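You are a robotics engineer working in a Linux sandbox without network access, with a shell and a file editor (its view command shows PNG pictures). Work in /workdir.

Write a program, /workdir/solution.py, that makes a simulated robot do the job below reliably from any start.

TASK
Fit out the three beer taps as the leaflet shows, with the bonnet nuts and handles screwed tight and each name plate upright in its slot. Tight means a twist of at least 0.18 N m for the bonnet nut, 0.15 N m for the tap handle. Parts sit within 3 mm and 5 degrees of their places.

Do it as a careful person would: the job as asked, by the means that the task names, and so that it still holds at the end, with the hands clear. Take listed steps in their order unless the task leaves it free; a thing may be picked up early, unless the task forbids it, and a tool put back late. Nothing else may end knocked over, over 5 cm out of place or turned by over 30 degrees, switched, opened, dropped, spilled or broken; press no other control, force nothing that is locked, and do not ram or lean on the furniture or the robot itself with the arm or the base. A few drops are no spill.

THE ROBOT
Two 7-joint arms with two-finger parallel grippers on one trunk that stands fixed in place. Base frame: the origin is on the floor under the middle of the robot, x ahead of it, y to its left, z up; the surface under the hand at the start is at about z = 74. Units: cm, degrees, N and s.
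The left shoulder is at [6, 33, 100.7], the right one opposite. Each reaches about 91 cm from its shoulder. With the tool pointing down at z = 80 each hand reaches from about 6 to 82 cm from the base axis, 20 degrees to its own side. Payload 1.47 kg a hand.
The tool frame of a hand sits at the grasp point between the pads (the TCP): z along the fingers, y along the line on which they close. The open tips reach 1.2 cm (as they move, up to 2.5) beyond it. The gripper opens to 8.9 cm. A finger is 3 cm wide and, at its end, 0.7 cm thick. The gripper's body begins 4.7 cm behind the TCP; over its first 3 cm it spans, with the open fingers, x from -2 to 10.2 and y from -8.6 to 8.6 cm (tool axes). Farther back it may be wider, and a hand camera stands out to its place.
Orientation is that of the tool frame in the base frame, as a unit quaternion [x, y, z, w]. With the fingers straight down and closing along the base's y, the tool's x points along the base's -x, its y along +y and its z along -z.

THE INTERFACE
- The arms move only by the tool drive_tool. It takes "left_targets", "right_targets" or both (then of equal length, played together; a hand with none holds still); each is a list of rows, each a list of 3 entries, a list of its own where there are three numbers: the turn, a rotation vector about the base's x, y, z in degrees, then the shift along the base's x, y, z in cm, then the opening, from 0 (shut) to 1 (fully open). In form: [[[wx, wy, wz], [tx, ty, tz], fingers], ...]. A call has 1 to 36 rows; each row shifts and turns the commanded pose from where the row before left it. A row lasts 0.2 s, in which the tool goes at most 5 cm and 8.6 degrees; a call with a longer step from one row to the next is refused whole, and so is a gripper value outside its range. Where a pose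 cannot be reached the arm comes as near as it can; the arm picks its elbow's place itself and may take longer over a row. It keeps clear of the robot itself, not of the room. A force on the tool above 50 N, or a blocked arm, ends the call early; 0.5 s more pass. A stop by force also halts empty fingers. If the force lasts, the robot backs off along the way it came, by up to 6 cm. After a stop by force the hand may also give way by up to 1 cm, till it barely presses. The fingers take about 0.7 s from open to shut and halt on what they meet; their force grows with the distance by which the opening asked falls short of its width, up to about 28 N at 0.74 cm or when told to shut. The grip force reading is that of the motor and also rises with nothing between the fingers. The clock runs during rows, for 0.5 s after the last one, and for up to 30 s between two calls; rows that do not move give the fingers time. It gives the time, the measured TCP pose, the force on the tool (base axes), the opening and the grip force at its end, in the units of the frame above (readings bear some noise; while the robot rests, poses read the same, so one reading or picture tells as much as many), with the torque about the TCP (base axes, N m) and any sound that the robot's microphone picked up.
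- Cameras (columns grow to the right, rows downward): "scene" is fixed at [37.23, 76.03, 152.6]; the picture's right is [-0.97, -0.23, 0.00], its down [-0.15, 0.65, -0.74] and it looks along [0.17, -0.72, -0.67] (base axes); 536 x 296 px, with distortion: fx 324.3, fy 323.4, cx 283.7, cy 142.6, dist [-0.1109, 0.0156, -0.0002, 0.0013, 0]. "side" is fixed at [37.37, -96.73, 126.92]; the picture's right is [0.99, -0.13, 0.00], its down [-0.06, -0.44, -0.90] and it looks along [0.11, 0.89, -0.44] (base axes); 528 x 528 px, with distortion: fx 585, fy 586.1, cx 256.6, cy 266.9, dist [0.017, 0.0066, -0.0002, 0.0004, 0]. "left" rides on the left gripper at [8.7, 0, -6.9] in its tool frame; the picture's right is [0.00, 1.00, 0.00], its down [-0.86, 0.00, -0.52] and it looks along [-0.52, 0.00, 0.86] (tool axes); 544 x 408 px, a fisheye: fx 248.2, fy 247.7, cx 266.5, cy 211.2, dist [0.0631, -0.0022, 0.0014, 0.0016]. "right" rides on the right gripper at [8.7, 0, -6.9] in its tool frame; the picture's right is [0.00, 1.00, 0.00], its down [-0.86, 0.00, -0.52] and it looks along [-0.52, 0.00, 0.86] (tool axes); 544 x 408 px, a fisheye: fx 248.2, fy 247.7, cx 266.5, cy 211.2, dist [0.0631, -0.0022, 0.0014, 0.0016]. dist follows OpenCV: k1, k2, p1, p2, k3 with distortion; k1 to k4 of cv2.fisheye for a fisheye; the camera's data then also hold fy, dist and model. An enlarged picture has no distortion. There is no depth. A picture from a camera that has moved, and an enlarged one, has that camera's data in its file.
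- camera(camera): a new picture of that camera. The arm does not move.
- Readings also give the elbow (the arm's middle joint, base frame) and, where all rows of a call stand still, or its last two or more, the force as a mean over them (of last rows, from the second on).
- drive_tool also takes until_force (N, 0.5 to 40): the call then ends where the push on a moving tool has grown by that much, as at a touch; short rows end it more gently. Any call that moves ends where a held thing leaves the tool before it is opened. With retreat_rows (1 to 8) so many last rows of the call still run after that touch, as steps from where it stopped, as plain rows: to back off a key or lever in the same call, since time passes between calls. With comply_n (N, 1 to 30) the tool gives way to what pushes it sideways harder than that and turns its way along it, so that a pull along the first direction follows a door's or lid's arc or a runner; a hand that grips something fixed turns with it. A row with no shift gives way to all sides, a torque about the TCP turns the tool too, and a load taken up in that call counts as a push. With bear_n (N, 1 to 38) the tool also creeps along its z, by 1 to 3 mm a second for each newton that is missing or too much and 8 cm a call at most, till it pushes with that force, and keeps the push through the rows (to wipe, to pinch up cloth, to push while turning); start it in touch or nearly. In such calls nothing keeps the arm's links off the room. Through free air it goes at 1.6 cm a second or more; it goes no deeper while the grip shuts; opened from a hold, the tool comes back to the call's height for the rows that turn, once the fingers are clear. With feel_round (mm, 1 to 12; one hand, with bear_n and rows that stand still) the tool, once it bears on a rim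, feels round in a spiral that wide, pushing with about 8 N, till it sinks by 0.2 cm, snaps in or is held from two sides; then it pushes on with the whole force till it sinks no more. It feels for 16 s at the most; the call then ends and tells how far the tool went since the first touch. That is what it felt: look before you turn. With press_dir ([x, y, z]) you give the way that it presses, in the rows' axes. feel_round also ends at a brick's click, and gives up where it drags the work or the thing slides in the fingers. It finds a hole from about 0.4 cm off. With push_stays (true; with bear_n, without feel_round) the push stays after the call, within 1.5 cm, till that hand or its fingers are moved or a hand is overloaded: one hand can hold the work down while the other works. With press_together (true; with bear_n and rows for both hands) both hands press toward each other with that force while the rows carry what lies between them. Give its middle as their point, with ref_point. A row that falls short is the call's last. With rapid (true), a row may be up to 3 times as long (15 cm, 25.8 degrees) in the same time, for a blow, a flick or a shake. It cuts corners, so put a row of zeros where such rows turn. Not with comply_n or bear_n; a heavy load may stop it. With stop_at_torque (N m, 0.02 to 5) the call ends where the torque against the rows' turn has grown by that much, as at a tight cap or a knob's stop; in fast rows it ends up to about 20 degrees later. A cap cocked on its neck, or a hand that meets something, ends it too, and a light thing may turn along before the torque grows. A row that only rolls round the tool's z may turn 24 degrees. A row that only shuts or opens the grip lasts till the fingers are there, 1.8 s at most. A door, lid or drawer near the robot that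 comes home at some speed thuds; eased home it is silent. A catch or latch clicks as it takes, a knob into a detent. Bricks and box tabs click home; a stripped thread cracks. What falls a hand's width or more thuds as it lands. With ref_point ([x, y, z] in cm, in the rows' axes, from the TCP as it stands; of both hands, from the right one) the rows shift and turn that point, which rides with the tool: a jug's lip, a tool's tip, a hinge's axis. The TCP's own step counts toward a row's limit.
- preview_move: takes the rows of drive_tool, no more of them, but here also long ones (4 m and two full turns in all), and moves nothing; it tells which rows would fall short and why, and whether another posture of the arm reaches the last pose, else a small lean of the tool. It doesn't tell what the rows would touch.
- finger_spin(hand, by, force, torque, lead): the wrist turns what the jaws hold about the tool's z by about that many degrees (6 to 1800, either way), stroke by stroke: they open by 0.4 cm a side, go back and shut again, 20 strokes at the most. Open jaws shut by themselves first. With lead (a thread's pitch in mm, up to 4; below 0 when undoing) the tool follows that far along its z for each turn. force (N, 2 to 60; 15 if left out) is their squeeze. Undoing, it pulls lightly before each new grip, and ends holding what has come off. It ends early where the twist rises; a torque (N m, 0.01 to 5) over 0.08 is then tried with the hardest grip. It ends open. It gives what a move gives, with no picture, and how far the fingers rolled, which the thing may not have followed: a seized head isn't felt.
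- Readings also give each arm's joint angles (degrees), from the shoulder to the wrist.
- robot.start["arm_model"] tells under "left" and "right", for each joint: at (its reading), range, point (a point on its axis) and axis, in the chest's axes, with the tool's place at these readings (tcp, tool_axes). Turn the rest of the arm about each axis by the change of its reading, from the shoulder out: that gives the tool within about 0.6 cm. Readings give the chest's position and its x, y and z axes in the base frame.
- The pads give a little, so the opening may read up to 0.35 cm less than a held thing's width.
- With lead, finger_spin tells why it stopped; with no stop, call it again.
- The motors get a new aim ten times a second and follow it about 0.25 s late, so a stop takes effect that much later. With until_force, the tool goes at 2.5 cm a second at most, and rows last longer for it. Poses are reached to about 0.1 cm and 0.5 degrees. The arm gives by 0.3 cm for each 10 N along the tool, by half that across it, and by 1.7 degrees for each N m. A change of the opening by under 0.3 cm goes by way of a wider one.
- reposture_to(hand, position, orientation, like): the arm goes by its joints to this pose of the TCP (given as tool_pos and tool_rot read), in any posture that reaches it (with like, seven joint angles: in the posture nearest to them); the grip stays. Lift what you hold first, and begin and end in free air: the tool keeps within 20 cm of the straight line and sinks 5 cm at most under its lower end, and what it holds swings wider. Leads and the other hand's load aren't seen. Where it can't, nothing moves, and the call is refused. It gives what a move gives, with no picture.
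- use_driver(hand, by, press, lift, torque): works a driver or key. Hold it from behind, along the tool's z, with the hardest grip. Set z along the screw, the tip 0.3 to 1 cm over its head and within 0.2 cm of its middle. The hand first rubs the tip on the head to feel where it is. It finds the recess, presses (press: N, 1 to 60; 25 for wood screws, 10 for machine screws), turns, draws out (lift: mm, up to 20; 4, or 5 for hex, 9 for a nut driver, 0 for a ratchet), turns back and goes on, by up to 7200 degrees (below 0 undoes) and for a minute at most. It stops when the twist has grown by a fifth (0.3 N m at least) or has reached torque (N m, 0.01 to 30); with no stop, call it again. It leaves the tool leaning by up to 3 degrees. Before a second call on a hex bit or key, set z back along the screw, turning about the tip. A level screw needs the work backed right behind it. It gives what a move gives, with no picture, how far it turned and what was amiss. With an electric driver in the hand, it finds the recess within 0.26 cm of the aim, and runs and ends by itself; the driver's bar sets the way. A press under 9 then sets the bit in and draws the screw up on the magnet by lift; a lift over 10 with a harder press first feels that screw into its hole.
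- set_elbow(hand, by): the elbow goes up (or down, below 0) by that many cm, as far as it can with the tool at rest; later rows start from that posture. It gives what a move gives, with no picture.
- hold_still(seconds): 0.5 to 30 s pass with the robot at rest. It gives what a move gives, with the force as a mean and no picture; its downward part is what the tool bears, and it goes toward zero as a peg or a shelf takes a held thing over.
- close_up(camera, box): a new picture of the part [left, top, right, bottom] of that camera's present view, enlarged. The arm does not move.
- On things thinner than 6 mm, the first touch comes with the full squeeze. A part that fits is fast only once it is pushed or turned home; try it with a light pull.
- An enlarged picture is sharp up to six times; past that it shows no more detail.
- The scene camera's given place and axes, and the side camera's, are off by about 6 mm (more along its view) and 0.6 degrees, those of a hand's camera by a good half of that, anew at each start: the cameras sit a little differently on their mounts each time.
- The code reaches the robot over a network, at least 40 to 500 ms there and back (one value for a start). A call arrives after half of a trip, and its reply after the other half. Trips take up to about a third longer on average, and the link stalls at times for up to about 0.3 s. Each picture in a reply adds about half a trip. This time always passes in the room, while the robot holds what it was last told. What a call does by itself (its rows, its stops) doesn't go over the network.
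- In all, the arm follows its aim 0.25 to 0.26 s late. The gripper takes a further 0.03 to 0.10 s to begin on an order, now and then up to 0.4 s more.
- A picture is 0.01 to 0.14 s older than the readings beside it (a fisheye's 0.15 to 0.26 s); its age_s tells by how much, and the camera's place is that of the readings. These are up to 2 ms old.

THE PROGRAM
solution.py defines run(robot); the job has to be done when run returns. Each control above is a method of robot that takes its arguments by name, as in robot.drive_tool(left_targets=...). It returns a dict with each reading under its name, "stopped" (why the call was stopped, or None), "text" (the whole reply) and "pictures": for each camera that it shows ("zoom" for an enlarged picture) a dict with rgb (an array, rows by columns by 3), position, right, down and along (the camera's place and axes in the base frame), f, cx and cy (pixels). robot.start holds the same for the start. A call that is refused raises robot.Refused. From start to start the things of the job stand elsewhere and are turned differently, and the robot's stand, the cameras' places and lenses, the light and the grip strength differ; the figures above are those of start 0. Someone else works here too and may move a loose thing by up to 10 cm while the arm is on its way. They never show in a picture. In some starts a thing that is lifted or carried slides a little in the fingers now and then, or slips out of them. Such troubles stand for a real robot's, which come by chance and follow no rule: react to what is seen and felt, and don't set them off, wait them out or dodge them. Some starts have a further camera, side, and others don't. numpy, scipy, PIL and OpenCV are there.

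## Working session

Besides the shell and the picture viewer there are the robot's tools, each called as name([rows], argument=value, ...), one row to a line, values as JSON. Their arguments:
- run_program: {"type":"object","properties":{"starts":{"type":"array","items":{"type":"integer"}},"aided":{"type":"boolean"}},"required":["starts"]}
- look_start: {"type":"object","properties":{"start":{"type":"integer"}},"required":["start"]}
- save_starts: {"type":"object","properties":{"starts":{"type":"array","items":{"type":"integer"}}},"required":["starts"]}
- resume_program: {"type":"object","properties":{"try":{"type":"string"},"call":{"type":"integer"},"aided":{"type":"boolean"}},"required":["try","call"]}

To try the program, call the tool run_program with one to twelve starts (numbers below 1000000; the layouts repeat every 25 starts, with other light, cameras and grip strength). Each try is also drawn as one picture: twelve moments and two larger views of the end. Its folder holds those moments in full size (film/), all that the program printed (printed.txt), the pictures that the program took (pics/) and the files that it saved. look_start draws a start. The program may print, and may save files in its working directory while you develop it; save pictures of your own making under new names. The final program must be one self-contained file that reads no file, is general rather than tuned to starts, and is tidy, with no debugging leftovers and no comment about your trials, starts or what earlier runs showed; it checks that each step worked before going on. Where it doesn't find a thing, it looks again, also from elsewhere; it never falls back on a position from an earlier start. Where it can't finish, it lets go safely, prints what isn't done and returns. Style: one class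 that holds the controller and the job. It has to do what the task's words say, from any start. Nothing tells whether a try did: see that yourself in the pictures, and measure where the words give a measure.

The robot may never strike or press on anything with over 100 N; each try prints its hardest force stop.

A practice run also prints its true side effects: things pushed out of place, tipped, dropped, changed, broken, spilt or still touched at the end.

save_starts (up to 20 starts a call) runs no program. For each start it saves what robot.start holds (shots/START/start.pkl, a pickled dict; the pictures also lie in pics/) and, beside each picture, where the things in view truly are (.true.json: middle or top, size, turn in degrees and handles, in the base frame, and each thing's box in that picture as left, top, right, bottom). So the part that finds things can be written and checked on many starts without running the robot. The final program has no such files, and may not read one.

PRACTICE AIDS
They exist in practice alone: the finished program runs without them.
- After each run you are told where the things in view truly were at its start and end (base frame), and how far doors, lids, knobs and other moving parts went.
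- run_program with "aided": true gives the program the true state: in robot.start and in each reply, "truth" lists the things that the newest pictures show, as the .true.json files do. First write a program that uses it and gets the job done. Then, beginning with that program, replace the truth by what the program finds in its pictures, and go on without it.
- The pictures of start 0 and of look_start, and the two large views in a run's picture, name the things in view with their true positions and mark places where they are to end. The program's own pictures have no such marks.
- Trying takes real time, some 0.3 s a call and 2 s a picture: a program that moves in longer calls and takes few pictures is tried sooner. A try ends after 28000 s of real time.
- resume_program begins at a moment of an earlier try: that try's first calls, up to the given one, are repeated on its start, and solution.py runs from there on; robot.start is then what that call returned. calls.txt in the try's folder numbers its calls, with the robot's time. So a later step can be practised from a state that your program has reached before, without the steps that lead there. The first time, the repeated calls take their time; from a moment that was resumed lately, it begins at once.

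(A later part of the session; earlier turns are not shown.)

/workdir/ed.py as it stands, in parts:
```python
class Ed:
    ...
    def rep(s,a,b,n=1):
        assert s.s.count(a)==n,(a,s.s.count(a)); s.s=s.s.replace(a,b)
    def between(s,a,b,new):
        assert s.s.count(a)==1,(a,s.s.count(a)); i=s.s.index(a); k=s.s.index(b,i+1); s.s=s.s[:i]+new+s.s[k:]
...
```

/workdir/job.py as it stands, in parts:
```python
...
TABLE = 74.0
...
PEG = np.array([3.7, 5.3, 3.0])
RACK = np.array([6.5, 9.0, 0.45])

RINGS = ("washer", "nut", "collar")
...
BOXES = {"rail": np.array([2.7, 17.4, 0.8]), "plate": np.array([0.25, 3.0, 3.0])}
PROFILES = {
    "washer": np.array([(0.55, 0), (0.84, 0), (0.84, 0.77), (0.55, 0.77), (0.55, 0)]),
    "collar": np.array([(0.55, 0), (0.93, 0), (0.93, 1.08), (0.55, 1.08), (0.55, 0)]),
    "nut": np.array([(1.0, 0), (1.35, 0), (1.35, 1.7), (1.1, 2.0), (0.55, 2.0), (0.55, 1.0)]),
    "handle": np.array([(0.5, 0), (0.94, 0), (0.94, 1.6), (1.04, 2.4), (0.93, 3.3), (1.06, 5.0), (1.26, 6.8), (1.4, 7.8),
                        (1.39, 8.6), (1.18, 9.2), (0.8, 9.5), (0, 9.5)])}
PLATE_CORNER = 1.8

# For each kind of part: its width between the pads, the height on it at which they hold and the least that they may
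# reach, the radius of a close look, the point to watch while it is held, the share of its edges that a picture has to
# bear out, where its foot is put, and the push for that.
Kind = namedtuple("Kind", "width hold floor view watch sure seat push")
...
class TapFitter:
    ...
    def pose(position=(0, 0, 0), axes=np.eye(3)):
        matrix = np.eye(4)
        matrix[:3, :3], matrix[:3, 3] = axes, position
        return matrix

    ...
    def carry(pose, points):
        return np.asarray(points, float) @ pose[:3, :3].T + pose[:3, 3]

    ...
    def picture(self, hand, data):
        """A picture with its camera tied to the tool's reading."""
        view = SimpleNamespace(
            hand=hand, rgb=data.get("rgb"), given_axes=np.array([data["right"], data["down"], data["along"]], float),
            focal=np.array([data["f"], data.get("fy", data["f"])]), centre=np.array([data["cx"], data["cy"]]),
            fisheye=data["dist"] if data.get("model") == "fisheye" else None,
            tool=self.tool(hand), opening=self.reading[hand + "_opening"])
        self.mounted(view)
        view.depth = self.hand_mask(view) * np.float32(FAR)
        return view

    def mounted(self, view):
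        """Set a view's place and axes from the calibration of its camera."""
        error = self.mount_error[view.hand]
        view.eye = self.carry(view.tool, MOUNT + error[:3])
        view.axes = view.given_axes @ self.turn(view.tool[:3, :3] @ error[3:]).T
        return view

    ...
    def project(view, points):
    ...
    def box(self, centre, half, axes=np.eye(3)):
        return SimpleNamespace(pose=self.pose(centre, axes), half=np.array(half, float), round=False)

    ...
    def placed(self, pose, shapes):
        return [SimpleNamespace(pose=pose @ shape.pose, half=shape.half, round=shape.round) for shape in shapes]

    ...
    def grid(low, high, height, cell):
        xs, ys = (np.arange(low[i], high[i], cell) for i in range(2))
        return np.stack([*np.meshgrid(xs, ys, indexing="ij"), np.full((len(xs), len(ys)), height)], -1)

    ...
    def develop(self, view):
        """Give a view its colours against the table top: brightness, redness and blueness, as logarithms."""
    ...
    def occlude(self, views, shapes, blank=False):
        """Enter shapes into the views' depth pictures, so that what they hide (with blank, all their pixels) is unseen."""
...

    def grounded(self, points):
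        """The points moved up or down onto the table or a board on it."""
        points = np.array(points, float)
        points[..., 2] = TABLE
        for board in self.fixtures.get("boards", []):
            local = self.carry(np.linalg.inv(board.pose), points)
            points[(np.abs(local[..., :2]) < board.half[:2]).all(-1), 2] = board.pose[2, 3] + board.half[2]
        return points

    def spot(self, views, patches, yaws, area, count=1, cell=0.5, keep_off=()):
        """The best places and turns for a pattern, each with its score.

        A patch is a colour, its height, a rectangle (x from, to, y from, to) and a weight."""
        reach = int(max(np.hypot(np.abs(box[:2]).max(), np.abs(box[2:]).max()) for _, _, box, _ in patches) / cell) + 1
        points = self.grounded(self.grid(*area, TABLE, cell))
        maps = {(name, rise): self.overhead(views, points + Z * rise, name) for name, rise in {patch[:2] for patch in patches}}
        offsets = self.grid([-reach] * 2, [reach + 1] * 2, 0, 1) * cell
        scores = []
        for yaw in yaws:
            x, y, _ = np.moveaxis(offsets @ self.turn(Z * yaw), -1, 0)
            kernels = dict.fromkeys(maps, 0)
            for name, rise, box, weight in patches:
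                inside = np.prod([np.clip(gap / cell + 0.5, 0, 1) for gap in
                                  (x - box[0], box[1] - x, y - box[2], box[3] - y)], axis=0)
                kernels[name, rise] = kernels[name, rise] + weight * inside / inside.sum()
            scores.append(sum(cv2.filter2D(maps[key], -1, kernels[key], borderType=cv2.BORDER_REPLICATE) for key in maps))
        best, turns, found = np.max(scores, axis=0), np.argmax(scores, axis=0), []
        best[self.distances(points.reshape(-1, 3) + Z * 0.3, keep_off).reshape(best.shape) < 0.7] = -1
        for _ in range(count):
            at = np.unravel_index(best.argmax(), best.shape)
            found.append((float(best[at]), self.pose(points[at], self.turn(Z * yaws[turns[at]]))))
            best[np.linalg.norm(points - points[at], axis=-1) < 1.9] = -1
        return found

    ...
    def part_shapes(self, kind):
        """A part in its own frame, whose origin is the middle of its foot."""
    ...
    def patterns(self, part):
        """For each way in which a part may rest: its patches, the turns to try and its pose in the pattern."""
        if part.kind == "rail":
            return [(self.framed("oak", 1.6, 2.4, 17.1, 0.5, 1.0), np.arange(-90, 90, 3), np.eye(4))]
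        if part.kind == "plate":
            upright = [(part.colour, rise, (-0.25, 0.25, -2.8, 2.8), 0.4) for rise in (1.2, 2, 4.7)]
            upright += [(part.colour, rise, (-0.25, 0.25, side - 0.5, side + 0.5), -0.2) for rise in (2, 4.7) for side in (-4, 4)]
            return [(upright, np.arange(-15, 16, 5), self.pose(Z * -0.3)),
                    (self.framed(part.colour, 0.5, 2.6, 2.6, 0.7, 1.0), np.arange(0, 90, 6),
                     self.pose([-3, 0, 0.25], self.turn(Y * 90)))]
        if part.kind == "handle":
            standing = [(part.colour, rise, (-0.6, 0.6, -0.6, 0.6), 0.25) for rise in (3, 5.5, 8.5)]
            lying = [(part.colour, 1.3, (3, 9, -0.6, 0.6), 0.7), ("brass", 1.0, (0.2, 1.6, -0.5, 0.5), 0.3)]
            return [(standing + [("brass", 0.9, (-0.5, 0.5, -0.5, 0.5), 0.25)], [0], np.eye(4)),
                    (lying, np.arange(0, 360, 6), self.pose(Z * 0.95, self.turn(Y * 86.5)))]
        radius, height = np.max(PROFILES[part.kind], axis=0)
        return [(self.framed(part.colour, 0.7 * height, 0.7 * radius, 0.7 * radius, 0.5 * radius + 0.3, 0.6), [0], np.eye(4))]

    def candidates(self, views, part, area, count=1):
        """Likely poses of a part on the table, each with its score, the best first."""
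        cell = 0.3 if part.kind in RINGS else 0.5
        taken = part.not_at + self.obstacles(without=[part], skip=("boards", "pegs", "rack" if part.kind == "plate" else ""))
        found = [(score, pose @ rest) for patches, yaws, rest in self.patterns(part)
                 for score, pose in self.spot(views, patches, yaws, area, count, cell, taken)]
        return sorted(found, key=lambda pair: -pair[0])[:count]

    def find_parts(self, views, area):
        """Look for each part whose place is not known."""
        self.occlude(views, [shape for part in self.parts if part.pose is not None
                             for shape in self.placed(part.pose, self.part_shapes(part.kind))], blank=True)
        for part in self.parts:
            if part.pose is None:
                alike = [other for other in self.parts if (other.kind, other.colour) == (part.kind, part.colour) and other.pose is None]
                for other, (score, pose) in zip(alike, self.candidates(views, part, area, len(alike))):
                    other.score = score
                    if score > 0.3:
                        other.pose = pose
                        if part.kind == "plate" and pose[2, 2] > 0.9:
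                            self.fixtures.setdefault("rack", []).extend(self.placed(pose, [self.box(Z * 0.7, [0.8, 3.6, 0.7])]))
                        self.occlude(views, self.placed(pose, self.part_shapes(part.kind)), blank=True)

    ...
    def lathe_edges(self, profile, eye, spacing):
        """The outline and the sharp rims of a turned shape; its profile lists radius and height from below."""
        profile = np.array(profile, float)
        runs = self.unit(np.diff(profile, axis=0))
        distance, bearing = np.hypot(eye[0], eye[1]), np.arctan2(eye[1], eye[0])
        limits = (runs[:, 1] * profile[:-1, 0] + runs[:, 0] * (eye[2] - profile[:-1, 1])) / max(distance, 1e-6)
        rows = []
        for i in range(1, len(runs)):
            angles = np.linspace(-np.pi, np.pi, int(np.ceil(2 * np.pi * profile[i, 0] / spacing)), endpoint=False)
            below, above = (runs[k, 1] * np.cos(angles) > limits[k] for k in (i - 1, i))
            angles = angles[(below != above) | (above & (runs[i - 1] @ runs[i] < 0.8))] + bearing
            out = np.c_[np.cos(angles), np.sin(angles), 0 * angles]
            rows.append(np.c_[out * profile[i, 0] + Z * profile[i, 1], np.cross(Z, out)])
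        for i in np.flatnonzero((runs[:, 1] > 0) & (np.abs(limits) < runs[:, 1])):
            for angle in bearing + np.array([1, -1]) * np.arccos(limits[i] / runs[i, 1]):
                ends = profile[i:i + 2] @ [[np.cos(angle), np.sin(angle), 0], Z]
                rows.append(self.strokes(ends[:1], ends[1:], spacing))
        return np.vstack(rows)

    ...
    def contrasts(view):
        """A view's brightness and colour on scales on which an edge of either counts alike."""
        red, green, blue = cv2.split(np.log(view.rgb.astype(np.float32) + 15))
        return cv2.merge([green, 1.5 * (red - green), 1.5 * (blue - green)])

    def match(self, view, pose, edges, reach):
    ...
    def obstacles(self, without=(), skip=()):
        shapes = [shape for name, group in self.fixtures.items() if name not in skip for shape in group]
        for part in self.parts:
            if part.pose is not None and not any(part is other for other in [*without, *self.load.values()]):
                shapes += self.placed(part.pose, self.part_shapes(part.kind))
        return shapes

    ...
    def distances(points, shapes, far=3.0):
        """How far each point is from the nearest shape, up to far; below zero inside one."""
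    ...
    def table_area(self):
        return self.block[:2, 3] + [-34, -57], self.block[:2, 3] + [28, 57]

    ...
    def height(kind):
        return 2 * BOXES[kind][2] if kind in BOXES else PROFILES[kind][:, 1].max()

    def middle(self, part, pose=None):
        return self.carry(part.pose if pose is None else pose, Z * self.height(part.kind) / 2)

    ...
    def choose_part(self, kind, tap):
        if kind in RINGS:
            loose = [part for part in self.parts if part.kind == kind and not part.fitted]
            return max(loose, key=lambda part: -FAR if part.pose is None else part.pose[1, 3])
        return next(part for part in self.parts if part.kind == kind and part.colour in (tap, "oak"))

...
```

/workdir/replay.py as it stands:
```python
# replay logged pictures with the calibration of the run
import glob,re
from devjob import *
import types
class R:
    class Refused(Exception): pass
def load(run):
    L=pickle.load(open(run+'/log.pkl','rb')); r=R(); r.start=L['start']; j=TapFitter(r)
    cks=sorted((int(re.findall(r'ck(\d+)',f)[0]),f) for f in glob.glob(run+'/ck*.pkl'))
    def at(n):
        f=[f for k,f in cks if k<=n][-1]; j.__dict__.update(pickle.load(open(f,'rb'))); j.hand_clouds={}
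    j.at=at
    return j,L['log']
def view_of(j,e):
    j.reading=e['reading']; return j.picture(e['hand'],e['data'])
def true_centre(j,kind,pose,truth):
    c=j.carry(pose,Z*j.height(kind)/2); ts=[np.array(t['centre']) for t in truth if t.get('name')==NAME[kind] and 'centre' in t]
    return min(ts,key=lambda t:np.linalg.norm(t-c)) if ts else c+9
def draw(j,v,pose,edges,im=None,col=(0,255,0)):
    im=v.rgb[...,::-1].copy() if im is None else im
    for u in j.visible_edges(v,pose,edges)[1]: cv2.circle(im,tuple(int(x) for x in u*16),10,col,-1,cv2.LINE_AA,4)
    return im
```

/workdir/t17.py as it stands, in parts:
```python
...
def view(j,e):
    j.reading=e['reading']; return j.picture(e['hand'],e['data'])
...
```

```bash
cd /workdir; grep -n -B6 -A3 "SETBACK" runs/024_start18/log.txt | cut -c1-330; for r in runs/02[0-4]*; do echo $r $(grep -c "left the" $r/log.txt) $(grep -h "SETBACK" $r/log.txt | cut -d' ' -f4- | sort | uniq -c | tr '\n' ';' | cut -c1-300); done
```

```text
444-   #419 t1058.2 cpu0.0 drive_ l rows1 {'until_force': 6} rel[-28.68  41.11   2.83] z[-0.   -0.01 -1.  ] op3.0 F[-0.7, 0.5, 0.2] M[0.0, 0.0, -0.01] j[-22   3  23 154  -2  24 153]  []
445-   #420 t1059.2 cpu0.0 drive_ l rows1 {'until_force': 6} rel[-28.75  41.     2.7 ] z[-0.  0. -1.] op3.0 F[0.3, -0.4, 0.8] M[0.0, 0.0, 0.02] j[-22   3  23 154  -3  24 154]  []
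446-   #421 t1060.3 cpu0.0 drive_ l rows1 {} rel[-28.75  41.09   2.74] z[-0.  0. -1.] op1.81 F[0.3, -1.0, 0.5] M[0.03, -0.01, 0.04] j[-22   3  23 154  -3  24 154]  []
447-   #422 t1062.6 cpu0.0 drive_ l rows4 {'until_force': 12} rel[-28.78  41.06   6.8 ] z[ 0.  0. -1.] op1.81 F[0.1, -0.4, 0.1] M[-0.01, 0.01, -0.02] j[-21  -6  23 153   4  32 148]  []
448-   #423 t1072.8 cpu2.3 drive_ l rows36 {} rel[-12.63  17.32  19.73] z[-0.01  0.   -1.  ] op1.81 F[0.2, -0.5, 0.0] M[-0.02, -0.03, 0.03] j[  2  22  29  95 -12  66 -68]  []
449-   #424 t1075.5 cpu0.0 drive_ l rows14 {} rel[-8.56 11.33 19.64] z[-0.01  0.   -1.  ] op0.0 F[0.4, 0.2, -0.7] M[-0.02, 0.0, -0.01] j[   4   39   37   74  -23   74 -126] stopped in row 10 (left hand): the held thing left the tool; the commanded pose is now the measured one ['heard: thud', 'stopped in row 10 (left hand): the h
450:#424 t1075.5 SETBACK the left arm did not arrive
451-   #425 t1077.0 cpu0.0 drive_ l rows4 {} rel[-8.5  11.26 24.7 ] z[-0.01 -0.   -1.  ] op0.0 F[-0.6, -0.5, 0.0] M[0.0, 0.04, 0.01] j[   6   38   37   66  -22   82 -127]  []
452-   #426 t1078.7 cpu0.0 drive_ l rows5 {} rel[-12.83  20.32  23.83] z[-0.1  -0.29 -0.95] op0.0 F[-0.2, -0.4, 0.7] M[0.02, -0.01, 0.02] j[ -23   22   46   97    3   68 -145]  []
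453-   #428 t1081.2 cpu0.1 drive_ l rows6 {} rel[-13.47   6.11  24.47] z[-0.08  0.04 -1.  ] op0.0 F[0.1, 0.2, -0.4] M[0.01, 0.0, 0.01] j[  14   40   37   62  -21   89 -110]  []
--
515-   #488 t1210.5 cpu0.0 drive_ l rows9 {'until_force': 6} rel[-25.84  20.78   8.81] z[ 0. -0. -1.] op3.95 F[-0.1, -0.2, 0.0] M[-0.01, 0.02, -0.02] j[-20   9  49 135 -11  39 127]  []
516-   #489 t1211.5 cpu0.0 drive_ l rows1 {'until_force': 6} rel[-25.96  20.89   8.63] z[-0.    0.01 -1.  ] op3.95 F[-0.8, 0.5, -1.0] M[0.01, -0.03, -0.01] j[-20   9  49 135 -12  40 128]  []
517-   #490 t1212.4 cpu0.0 drive_ l rows1 {'until_force': 6} rel[-25.96  20.84   8.5 ] z[ 0.  0. -1.] op3.95 F[0.1, 0.0, -0.4] M[-0.01, 0.01, 0.0] j[-20   9  49 135 -11  39 128]  []
518-   #491 t1213.5 cpu0.0 drive_ l rows1 {} rel[-25.95  20.79   8.49] z[ 0. -0. -1.] op2.72 F[0.2, -0.2, 0.4] M[-0.04, -0.03, -0.01] j[-20  10  49 135 -11  39 128]  []
519-   #492 t1215.9 cpu0.0 drive_ l rows4 {'until_force': 12} rel[-25.86  20.81  12.54] z[ 0. -0. -1.] op2.72 F[-0.1, -0.2, -1.1] M[0.01, 0.01, 0.0] j[-21   2  51 133  -2  45 121]  []
520-   #493 t1218.9 cpu0.1 drive_ l rows11 {} rel[-7.85  9.99 22.29] z[-0.01 -0.   -1.  ] op0.01 F[0.3, 0.1, 0.3] M[0.03, 0.01, -0.02] j[  4  44  44  65 -28  82 134] stopped in row 11 (left hand): the held thing left the tool; the commanded pose is now the measured one ['heard: thud', 'stopped in row 11 (left hand): the held thi
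521:#493 t1218.9 SETBACK the left arm did not arrive
522-   #494 t1220.5 cpu0.0 drive_ l rows4 {} rel[-7.93  9.93 27.29] z[-0. -0. -1.] op0.01 F[0.1, -0.1, 0.7] M[0.0, 0.02, 0.0] j[  8  44  42  55 -28  90 132]  []
523-   #495 t1222.2 cpu0.0 drive_ l rows5 {} rel[-16.9   11.84  23.87] z[ 0.19  0.18 -0.97] op0.01 F[-0.3, -0.5, -0.3] M[0.02, 0.01, 0.02] j[  0  19  45  98 -31  70 154]  []
524-   #497 t1224.9 cpu0.0 drive_ l rows8 {} rel[-19.74  -2.15  21.42] z[ 0.39  0.49 -0.78] op0.01 F[-0.8, -0.5, -0.9] M[0.0, 0.0, -0.01] j[ 39  47  36  62 -58 100 136]  []
runs/020_start11 0 1 no free way for the right arm;
runs/020_start4 0 1 no way to take the washer;
runs/020_start6 0 1 no free way for the right arm;
runs/020_start8 0 1 no free way for the right arm;
runs/021_start11 0
runs/021_start6 0
runs/021_start8 0
runs/022_start0 0
runs/022_start1 0
runs/022_start14 0
runs/022_start17 0
runs/022_start2 0
runs/022_start20 0
runs/022_start23 0
runs/022_start5 0
runs/023_start10 0
runs/023_start18 0
runs/024_start1 0
runs/024_start10 1 5 the handle does not get tight; 1 the nut did not come up; 5 there is no way to take the handle;
runs/024_start12 0 1 the fingers met something beside the rail; 14 the plate did not go home; 1 the plate was not between the fingers;
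runs/024_start14 0
runs/024_start18 2 2 the left arm did not arrive;
runs/024_start19 0
runs/024_start24 0 8 no free way for the left arm;
runs/024_start5 0 1 the nut was not between the fingers;
```

```bash
cd /workdir; for r in runs/02[0-5]*; do echo $r; grep -h "held" $r/log.txt | grep seen | awk '{ line=$0; gsub(/[\[\]]/," "); if (($8*$8+$9*$9+$10*$10)>0.12) print "    " line }' | cut -c1-150; done; ls runs/024_start18; cat runs/024_start18/printed.txt | head
```

```text
runs/020_start11
    #136 t378.0 seen washer held 0.98 moved [-0.27  0.01 -0.22] [-0.06  2.85  0.02] true [ 0.31 -0.05  0.14]
runs/020_start4
runs/020_start6
runs/020_start8
runs/021_start11
    #172 t422.8 seen washer held 0.87 moved [ 0.18 -0.26 -0.22] [0.4  0.35 0.01] true [-0.16  0.19  0.3 ]
runs/021_start6
runs/021_start8
runs/022_start0
runs/022_start1
runs/022_start14
runs/022_start17
    #51 t134.9 seen handle held 0.73 moved [ 0.16 -0.41 -0.74] [-0.89 -0.21  0.02] true [-0.01  0.18  0.69]
runs/022_start2
runs/022_start20
runs/022_start23
    #71 t176.3 seen rail held 0.87 moved [ 0.05 -0.01 -0.49] [-0.06  0.01  0.14] true [ 0.04  0.   -0.01]
runs/022_start5
runs/023_start10
runs/023_start18
runs/024_start1
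    #139 t311.2 seen washer held 0.88 moved [ 0.33  0.08 -0.18] [ 0.14 -1.91  0.03] true [-0.32 -0.06  0.19]
runs/024_start10
    #109 t309.0 seen handle held 0.87 moved [ 0.13 -0.18  0.33] [ 1.76  0.93 -0.36] true [-0.05  0.17 -0.01]
runs/024_start12
    #82 t226.1 seen rail held 0.68 moved [-0.01 -0.89  0.  ] [0.07 0.12 0.2 ] true [ 0.06 -2.53  0.06]
    #187 t633.6 seen plate held 0.99 moved [0.58 0.08 0.07] [ 0.38 -5.62  0.29] true [ 0.19 -0.08 -0.07]
    #241 t824.8 seen plate held 0.99 moved [0.14 0.05 0.43] [-0.31 -0.22 -0.62] true [ 0.16 -0.07 -0.03]
    #275 t933.7 seen plate held 0.99 moved [0.22 0.07 0.29] [ 0.25 -0.9   0.31] true [ 0.2  -0.04  0.01]
    #309 t1043.2 seen plate held 0.99 moved [0.17 0.05 0.32] [-0.01 -0.53  0.09] true [ 0.12 -0.11 -0.06]
runs/024_start14
    #150 t371.8 seen plate held 0.98 moved [ 0.87 -0.03  0.06] [ 0.02 -8.87 -0.26] true [ 0.06 -0.   -0.04]
runs/024_start18
runs/024_start19
runs/024_start24
    #482 t1085.9 seen handle held 0.58 moved [ 1.32 -2.45 -0.31] [-13.36  -7.11  -0.1 ] true [-0.86  1.21  0.5 ]
runs/024_start5
    #238 t535.6 seen washer held 0.92 moved [-0.29 -0.   -0.28] [-0.05  2.4   0.01] true [ 0.2  -0.02  0.26]
    #566 t1199.8 seen handle held 0.51 moved [-0.07  0.19 -1.25] [ 1.12  0.39 -0.03] true [-0.35 -0.2   0.19]
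runs/025_start0
runs/025_start13
runs/025_start16
runs/025_start2
runs/025_start22
runs/025_start3
runs/025_start4
runs/025_start6
calls.txt
ck158.pkl
ck172.pkl
ck187.pkl
ck203.pkl
ck219.pkl
ck238.pkl
ck253.pkl
ck306.pkl
ck361.pkl
ck39.pkl
ck412.pkl
ck452.pkl
ck467.pkl
ck483.pkl
ck54.pkl
ck552.pkl
ck593.pkl
film
film.png
log.pkl
log.txt
ov
pics
printed.txt
solution.py
```

```bash
cd /workdir; cat > t25.py <<'EOF'
from replay import *
ims={}
for run in sorted(glob.glob('runs/025_*')):
    D=pickle.load(open(run+'/drops.pkl','rb'))
    j,L=load(run); j.at(9999)
    for d in D:
        t=d['truth'][0] if d['truth'] else None
        es=[e for e in L if d['n0']<e['n']<=d['n1']]
        e=es[-1]
        if d['kind'] in('plate','rail') or (t and t.get('tilt',0)>5 and d['kind']!='handle' and not (t['tilt']==180 and d['kind']!='nut')):
            im=cv2.resize(e['data']['rgb'][...,::-1],(272,272),interpolation=cv2.INTER_AREA)
            cv2.putText(im,f"{run[14:]}:{d['n0']} {t['tilt']} n{len(es)}",(3,16),0,.5,(0,0,255),2)
            ims.setdefault(d['kind'] in('plate','rail'),[]).append(im)
for k,v in ims.items():
    while len(v)%5: v.append(v[0]*0)
    cv2.imwrite(f'/tmp/m{int(k)}.png',np.vstack([np.hstack(v[i:i+5]) for i in range(0,len(v),5)]))
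EOF
python3 t25.py
```

```text
(no output)
```

View /tmp/m1.png

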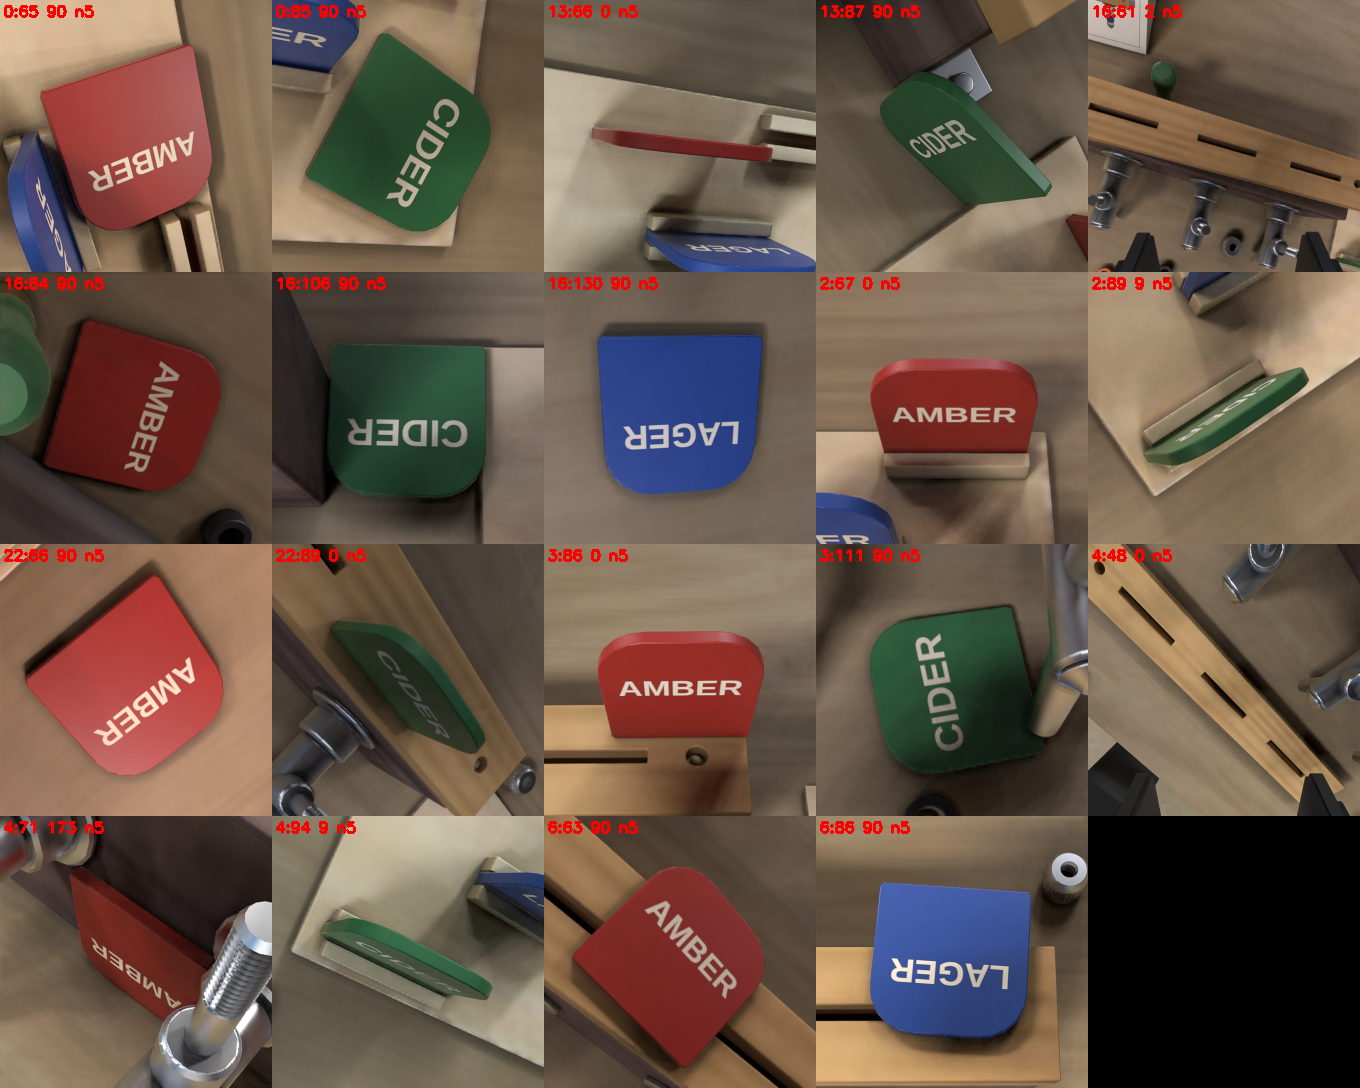

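View /tmp/m0.png

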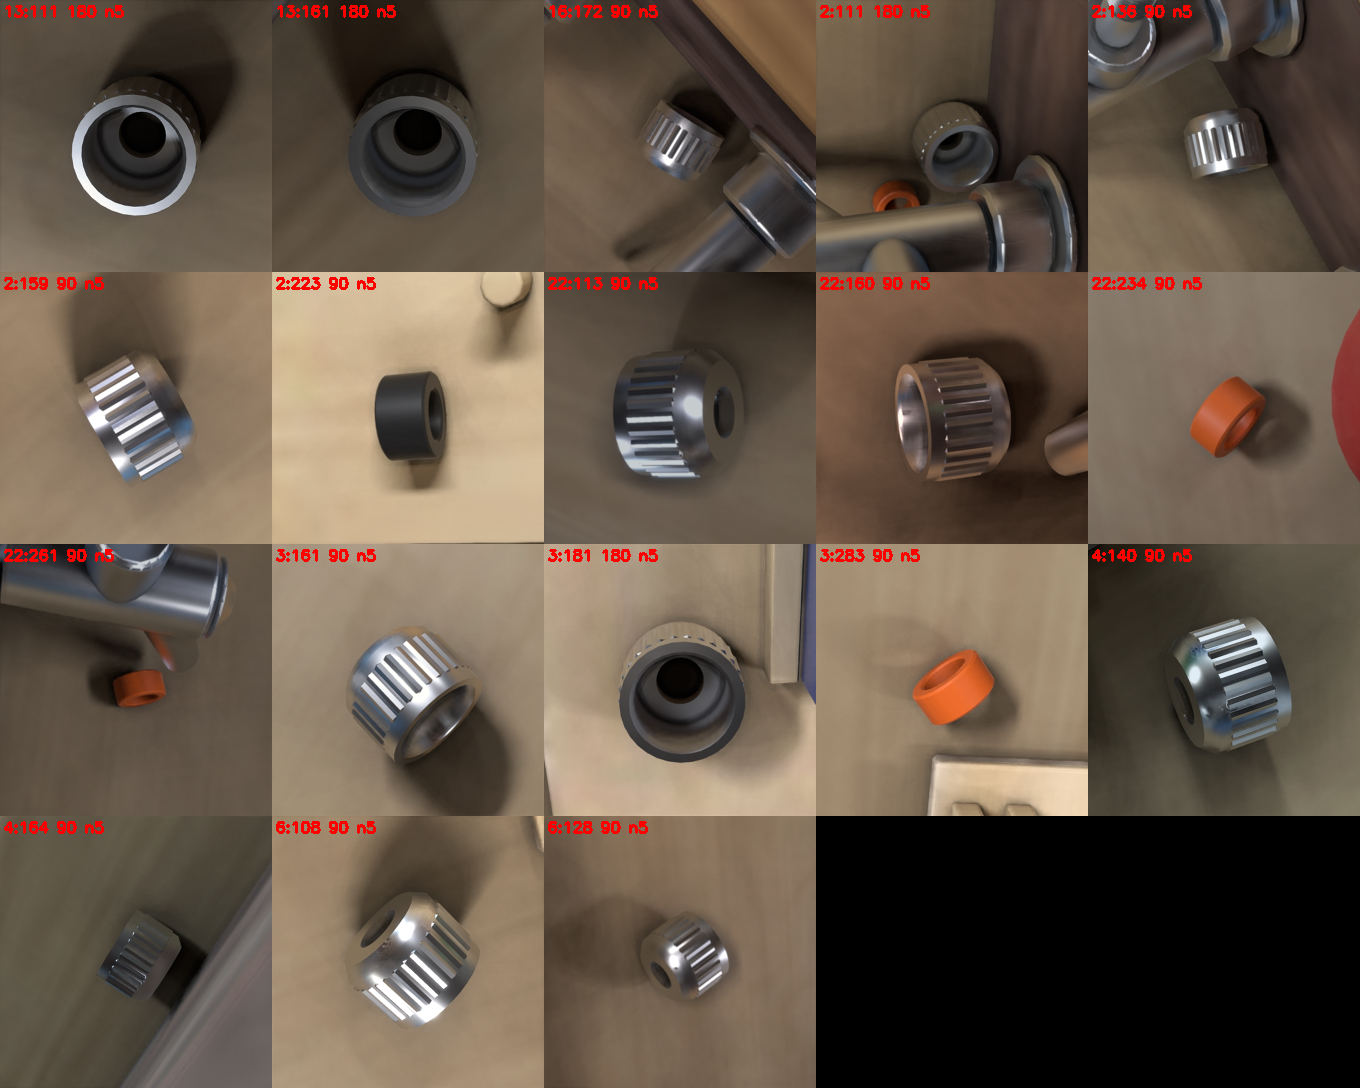

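```bash
cd /workdir; cat > t26.py <<'EOF'
from replay import *
out=[]
for run in ['runs/025_start0','runs/025_start2']:
    j,L=load(run); j.at(70)
    p=[p for p in j.parts if p.kind=='plate' and p.colour=='blue'][0]
    best=max((e for e in L if e['n']<40 and e['hand']=='right'),key=lambda e:(view_of(j,e).eye-j.middle(p))[0]-abs((view_of(j,e).eye-j.middle(p))[1])*.5)
    v=view_of(j,best); u=j.project(v,j.middle(p)).astype(int); print(v.eye-j.middle(p),u)
    out.append(cv2.resize(v.rgb[max(0,u[1]-60):u[1]+60,max(0,u[0]-60):u[0]+60,::-1],(544,544),interpolation=cv2.INTER_CUBIC))
for run,n0 in (('2',159),('3',161)):
    run='runs/025_start'+run; j,L=load(run); D=pickle.load(open(run+'/drops.pkl','rb')); d=[d for d in D if d['n0']==n0][0]
    e=[e for e in L if d['n0']<e['n']<=d['n1']][-1]; j.at(n0); v=view_of(j,e); t=d['truth'][0]; print(t,v.eye-t['centre'],v.focal)
    out.append(cv2.resize(v.rgb[122:422,122:422,::-1],(544,544),interpolation=cv2.INTER_CUBIC))
cv2.imwrite('/tmp/m.png',np.vstack([np.hstack(out[:2]),np.hstack(out[2:])]))
EOF
python3 t26.py
```

```text
[ 10.27 -11.14  37.52] [196 221]
[17.14  7.66 37.54] [282 260]
{'name': 'bonnet nut', 'centre': [45.3, -23.6, 75.4], 'size': [2.7, 2.7, 2.0], 'yaw': -11.0, 'tilt': 90, 'foot_top_z': [73.7, 77.0]} [ 5.57 -0.43 16.23] [1427.1 1427.1]
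{'name': 'bonnet nut', 'centre': [47.0, -17.8, 75.4], 'size': [2.7, 2.7, 2.0], 'yaw': 75.0, 'tilt': 90, 'foot_top_z': [73.5, 77.3]} [ 6.24 -0.48 15.61] [1407.2 1407.2]
```

View /tmp/m.png

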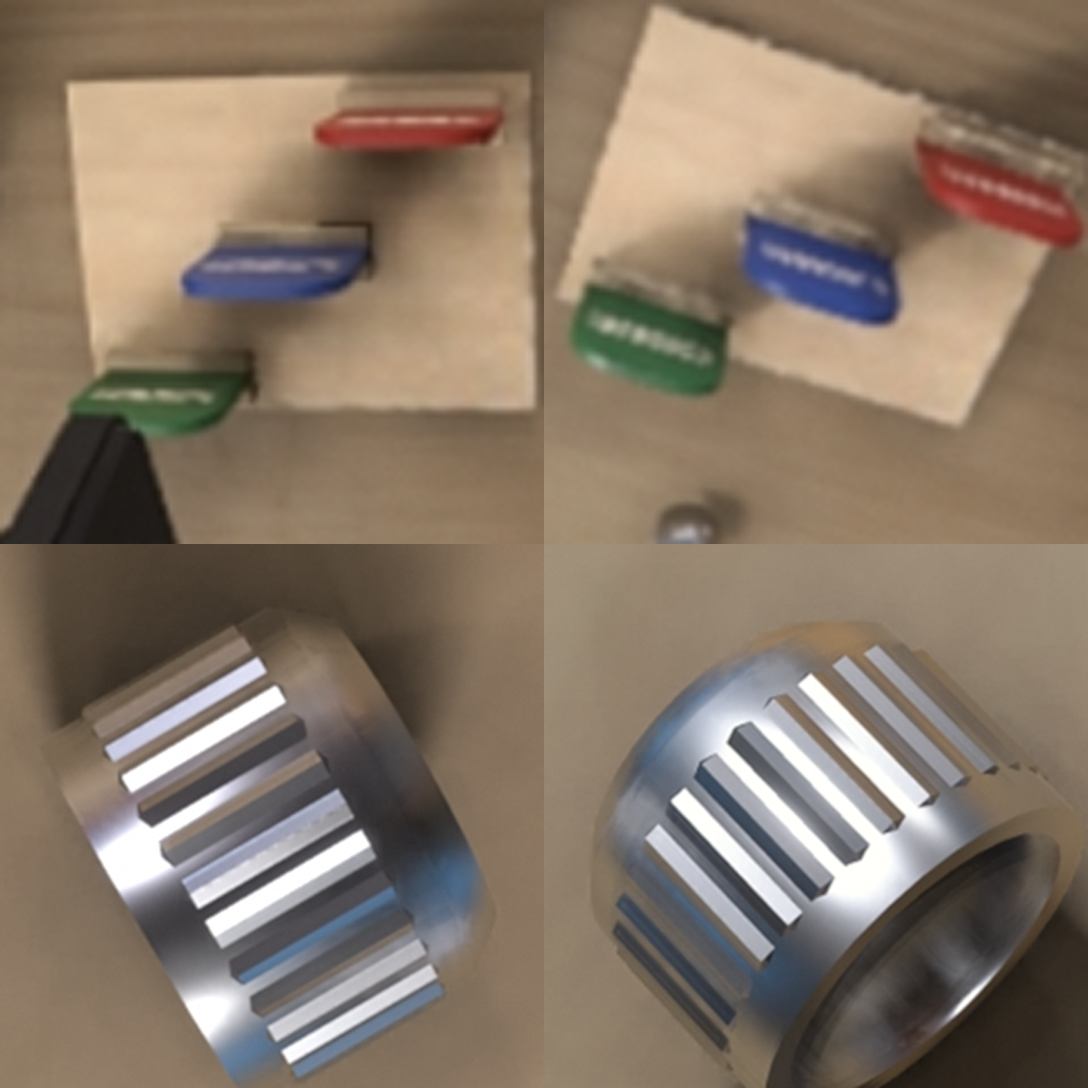

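```bash
cd /workdir; cp job.py job_v3.py; cat ed.py
cat > e1.py <<'EOF'
from ed import Ed
with Ed() as e:
    e.rep('RACK = np.array([6.5, 9.0, 0.45])','RACK = np.array([6.5, 9.0, 0.3])')
    e.rep('''    "washer": np.array([(0.55, 0), (0.84, 0), (0.84, 0.77), (0.55, 0.77), (0.55, 0)]),
    "collar": np.array([(0.55, 0), (0.93, 0), (0.93, 1.08), (0.55, 1.08), (0.55, 0)]),
    "nut": np.array([(1.0, 0), (1.35, 0), (1.35, 1.7), (1.1, 2.0), (0.55, 2.0), (0.55, 1.0)]),
''','''    "washer": np.array([(0.55, 0.4), (0.55, 0), (0.84, 0), (0.84, 0.77), (0.55, 0.77), (0.55, 0.4)]),
    "collar": np.array([(0.55, 0.5), (0.55, 0), (0.93, 0), (0.93, 1.08), (0.55, 1.08), (0.55, 0.5)]),
    "nut": np.array([(1.05, 1.0), (1.05, 0), (1.35, 0), (1.35, 1.5), (1.0, 2.0), (0.55, 2.0), (0.55, 1.0)]),
''')
    e.rep('''PLATE_CORNER = 1.8
''','''PLATE_CORNER = 1.8
# The turns in which a part can rest: upright, lying, and those that only lead to upright by way of lying.
RESTS = {"rail": [0 * Z], "plate": [0 * Z, Y * 90, X * 90, X * 180], "washer": [0 * Z, Y * 90], "collar": [0 * Z, Y * 90],
         "nut": [0 * Z, Y * 90, Y * 180], "handle": [0 * Z, Y * 86.5]}
''')
    e.rep('''            below, above = (runs[k, 1] * np.cos(angles) > limits[k] for k in (i - 1, i))
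''','''            below, above = ((runs[k, 1] * np.cos(angles) > limits[k]) & (runs[k, 1] >= 0) for k in (i - 1, i))
''')
    e.between('    def grounded(self, points):','    def spot(self','''    def grounded(self, points, part=None):
        """The points moved up or down onto what a part can rest on: the table, a board, the block or the rail."""
        points = np.array(points, float)
        points[..., 2] = TABLE
        supports = self.fixtures.get("boards", []) + self.fixtures.get("taps", [])[:1]
        rail = self.choose_part("rail", None)
        if part is not None and part is not rail and rail.pose is not None:
            supports += self.placed(rail.pose, self.part_shapes("rail"))
        for support in supports:
            over = (np.abs(self.carry(np.linalg.inv(support.pose), points)[..., :2]) < support.half[:2]).all(-1)
            points[over, 2] = support.pose[2, 3] + support.half[2]
        return points

''')
    e.rep('''    def spot(self, views, patches, yaws, area, count=1, cell=0.5, keep_off=()):
        """The best places and turns for a pattern, each with its score.
''','''    def spot(self, views, patches, yaws, area, count=1, part=None):
        """The best places and turns for a pattern, each with its score; for a part's, only where there is room for it.
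''')
    e.rep('''        reach = int(max(np.hypot(np.abs(box[:2]).max()''','''        cell = 0.3 if part is not None and part.kind in RINGS else 0.5
        reach = int(max(np.hypot(np.abs(box[:2]).max()''')
    e.rep("points = self.grounded(self.grid(*area, TABLE, cell))","points = self.grounded(self.grid(*area, TABLE, cell), part)")
    e.rep('''        best[self.distances(points.reshape(-1, 3) + Z * 0.3, keep_off).reshape(best.shape) < 0.7] = -1
''','''        if part is not None:
            taken = part.not_at + self.obstacles(without=[part], skip=("pegs", "rack" if part.kind == "plate" else ""))
            best[self.distances(points.reshape(-1, 3) + Z * 0.75, taken).reshape(best.shape) < 0.7] = -1
''')
    e.rep('''        cell = 0.3 if part.kind in RINGS else 0.5
        taken = part.not_at + self.obstacles(without=[part], skip=("boards", "pegs", "rack" if part.kind == "plate" else ""))
''','')
    e.rep("self.spot(views, patches, yaws, area, count, cell, taken)","self.spot(views, patches, yaws, area, count, part)")
    e.rep("return [(upright, np.arange(-15, 16, 5), self.pose(Z * -0.3)),","return [(upright, np.arange(-15, 16, 5) if part.near is None else np.arange(-90, 90, 6), np.eye(4)),")
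    e.rep('''        self.occlude(views, [shape for part in self.parts if part.pose is not None
                             for shape in self.placed(part.pose, self.part_shapes(part.kind))], blank=True)
        for part in self.parts:
''','''        for part in self.parts:
            if part.pose is not None:
                self.occlude(views, self.placed(part.pose, self.part_shapes(part.kind)), blank=part.kind != "rail")
        for part in self.parts:
''')
    e.rep('''if part.kind == "plate" and pose[2, 2] > 0.9:
                            self.fixtures''','''if part.kind == "plate" and part.near is None and pose[2, 2] > 0.9:
                            self.fixtures''')
    e.rep('''        red, green, blue = cv2.split(np.log(view.rgb.astype(np.float32) + 15))
        return cv2.merge([green, 1.5 * (red - green), 1.5 * (blue - green)])
''','''        if view.contrasts is None:
            red, green, blue = cv2.split(np.log(view.rgb.astype(np.float32) + 15))
            view.contrasts = cv2.merge([green, 1.5 * (red - green), 1.5 * (blue - green)])
        return view.contrasts
''')
    e.rep('''opening=self.reading[hand + "_opening"])
        self.mounted(view)''','''opening=self.reading[hand + "_opening"], contrasts=None)
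        self.mounted(view)''')
EOF
python3 e1.py
cat > t27.py <<'EOF'
# coarse finding of dropped parts
from replay import *
def cases(kinds=None):
    for run in sorted(glob.glob('runs/025_*')):
        D=pickle.load(open(run+'/drops.pkl','rb')); j,L=load(run)
        for d in D:
            if not d['truth'] or (kinds and d['kind'] not in kinds): continue
            j.at(d['n0']); j.fixtures.pop('dropped',None)
            if len(j.fixtures['boards'])>1: b=j.fixtures['boards'][1]; b.half=RACK; b.pose[2,3]=TABLE+.3
            es=[e for e in L if d['n0']<e['n']<=d['n1']]
            vs=[view_of(j,e) for e in es]
            # earlier dropped things: give them their true places
            for o in D:
                if o['n0']<d['n0'] and o['truth']:
                    t=o['truth'][0]; p=j.parts[o['index']]
                    if p.pose is None or p.kind in('plate','handle'):
                        p.pose=j.pose(np.array(t['centre'])-Z*j.height(p.kind)/2)
            yield run[14:]+':%d'%d['n0'],j,j.parts[d['index']],d['truth'][0],[j.develop(v) for v in vs if v.fisheye is not None],[v for v in vs if v.fisheye is None]
def coarse(j,part,wide):
    near=part.near; area = np.maximum(near[:2] - 24, j.table_area()[0]), np.minimum(near[:2] + 24, j.table_area()[1])
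    j.occlude(wide, j.fixtures["taps"] + j.fixtures["leaflet"]); j.find_parts(wide,area)
if __name__=='__main__':
  for name,j,part,t,wide,close in cases():
    coarse(j,part,wide)
    err=None if part.pose is None else j.middle(part)-t['centre']
    if err is None or np.linalg.norm(err)>.6 or part.kind in BOXES or part.score<.45:
        print(name,part.kind,t['tilt'],(t['centre']-j.block[:3,3]).round(1),'views',len(wide),'score %.2f'%part.score,err, '' if err is None else part.pose[2,2].round(1))
EOF
time python3 t27.py
```

```text
class Ed:
    def __init__(s,f='/workdir/job.py'): s.f=f; s.s=open(f).read()
    def rep(s,a,b,n=1):
        assert s.s.count(a)==n,(a,s.s.count(a)); s.s=s.s.replace(a,b)
    def between(s,a,b,new):
        assert s.s.count(a)==1,(a,s.s.count(a)); i=s.s.index(a); k=s.s.index(b,i+1); s.s=s.s[:i]+new+s.s[k:]
    def __enter__(s): return s
    def __exit__(s,t,*a):
        if t is None: compile(s.s,s.f,'exec'); open(s.f,'w').write(s.s)
0:65 plate 90 [  1.1 -30.5   1.4] views 4 score 0.72 [-0.5  1.9  2.2] 1.0
0:85 plate 90 [ -5.1 -38.3   0.9] views 4 score 0.89 [0.26 2.4  2.7 ] 1.0
0:341 handle 87 [-26.5   7.    1.2] views 4 score 0.80 [ 0.54 -0.39  0.04] 0.1
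13:66 plate 0 [  1.5 -29.1   3.6] views 4 score 1.02 [-0.13  0.06  0.  ] 1.0
13:87 plate 90 [ -2.6 -19.8   3. ] views 4 score 0.84 [ 0.09 -0.25  0.  ] 1.0
13:111 nut 180 [-14.2  -3.7   1. ] views 4 score 0.25 None 
13:161 nut 180 [ 6.6 -2.4  1. ] views 4 score 0.33 [ 9.5  12.68  0.  ] 1.0
13:356 handle 94 [-1.5 22.   1.6] views 4 score 0.87 [0.01 0.34 0.54] 0.1
16:61 rail 2 [ 0.6  0.1 11.4] views 4 score 0.68 [-0.23  0.4  -0.6 ] 1.0
16:84 plate 90 [6.7 2.1 0.3] views 4 score 1.00 [-0.42  1.43  2.7 ] 1.0
16:106 plate 90 [  0.6 -20.2   0.9] views 4 score 0.81 [ 0.07 -1.44  2.1 ] 1.0
16:130 plate 90 [ -8.2 -52.5   0.3] views 4 score 0.20 None 
16:201 nut 0 [-9.8 -6.2  1. ] views 4 score 0.45 [ 0.08 -0.15  0.  ] 1.0
2:67 plate 0 [  2.3 -37.    3.6] views 4 score 1.09 [ 0.01 -0.02  0.  ] 1.0
2:89 plate 9 [ -8.1 -26.7   3.6] views 4 score 0.90 [0.38 0.09 0.  ] 1.0
2:111 nut 180 [-4.2 10.1  1. ] views 4 score 0.39 [-0.11  0.44  0.  ] 1.0
2:136 nut 90 [-4.3 -3.7  1.4] views 4 score 0.84 [-0.49  0.08 -0.4 ] 1.0
2:223 collar 90 [-0.2 29.6  1.8] views 4 score 0.39 [ 0.41  0.1  -0.36] 1.0
2:267 washer 0 [-9.7  3.8  0.4] views 4 score 0.60 [ 3.53  3.83 -0.02] 1.0
2:288 handle 87 [-26.7  23.5   1.2] views 4 score 0.54 [ 0.14 -0.75  0.04] 0.1
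22:66 plate 90 [-15.  -29.4   0.3] views 4 score 0.92 [1.25 0.31 2.7 ] 1.0
22:89 plate 0 [-1.5 -7.2 14.6] views 4 score 1.07 [-0.06  0.02  0.  ] 1.0
22:113 nut 90 [ 15.8 -10.2   1.4] views 4 score 0.85 [ 0.39 -0.31 -0.4 ] 1.0
22:261 washer 90 [-9.7 11.1  0.8] views 4 score 0.29 None 
22:307 handle 87 [-13.7  25.2   1.2] views 4 score 0.74 [-2.98 -7.15  0.04] 0.1
3:86 plate 0 [  1.3 -14.5  14.6] views 4 score 0.97 [-0.36  0.39  0.  ] 1.0
3:111 plate 90 [-9.1 -7.   0.3] views 4 score 0.95 [ 0.35 -0.45  2.7 ] 1.0
3:181 nut 180 [ -5.6 -35.    1.6] views 4 score 0.31 [ 0.03 -0.74  0.  ] 1.0
3:209 collar 0 [-12.4  12.4   0.5] views 4 score 0.75 [ -1.93 -18.01   0.04] 1.0
4:48 rail 0 [-17.5   4.    0.8] views 4 score 0.81 [ 0.01 -0.19  0.  ] 1.0
4:71 plate 173 [-3.8  4.4  3.1] views 4 score 0.82 [ 0.21 -0.43 -0.1 ] 1.0
4:94 plate 9 [ -7.3 -26.8   3.6] views 4 score 1.04 [0.06 0.28 0.  ] 1.0
4:140 nut 90 [-13.6 -30.3   1.4] views 4 score 0.27 None 
4:164 nut 90 [ 4.7 -7.4  1.4] views 4 score 0.25 None 
6:63 plate 90 [ 1.1  5.6 11.9] views 4 score 0.89 [-1.59  0.43  2.7 ] 1.0
6:86 plate 90 [  2.  -13.3  11.9] views 4 score 0.77 [ 0.52 -1.62  2.7 ] 1.0
6:128 nut 90 [17.6 -3.2  1.4] views 4 score 0.25 None 
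6:356 handle 93 [-1.3 43.5  1.6] views 4 score 0.63 [0.03 0.38 0.54] 0.1
real	1m18.597s
user	1m12.581s
sys	0m5.575s
```

```bash
cd /workdir; cat > t28.py <<'EOF'
from t27 import *
rows=[]
want=['13:111','13:161','4:140','4:164','6:128','3:181','22:261','2:267','3:209','22:307','16:130']
for name,j,part,t,wide,close in cases():
    if name not in want: continue
    row=[]
    for v in wide:
        u=j.project(v,t['centre']).astype(int); im=cv2.copyMakeBorder(v.rgb[...,::-1],400,400,400,400,0)
        u=np.clip(u+400,60,900)
        row.append(cv2.resize(im[u[1]-40:u[1]+40,u[0]-40:u[0]+40],(160,160),interpolation=cv2.INTER_CUBIC))
    cv2.putText(row[0],name,(3,16),0,.5,(0,0,255),2); rows.append(np.hstack(row))
rows.append(rows[0]*0)
cv2.imwrite('/tmp/m.png',np.vstack([np.hstack(rows[i:i+2]) for i in range(0,len(rows)-1,2)]))
EOF
python3 t28.py
```

```text
(no output)
```

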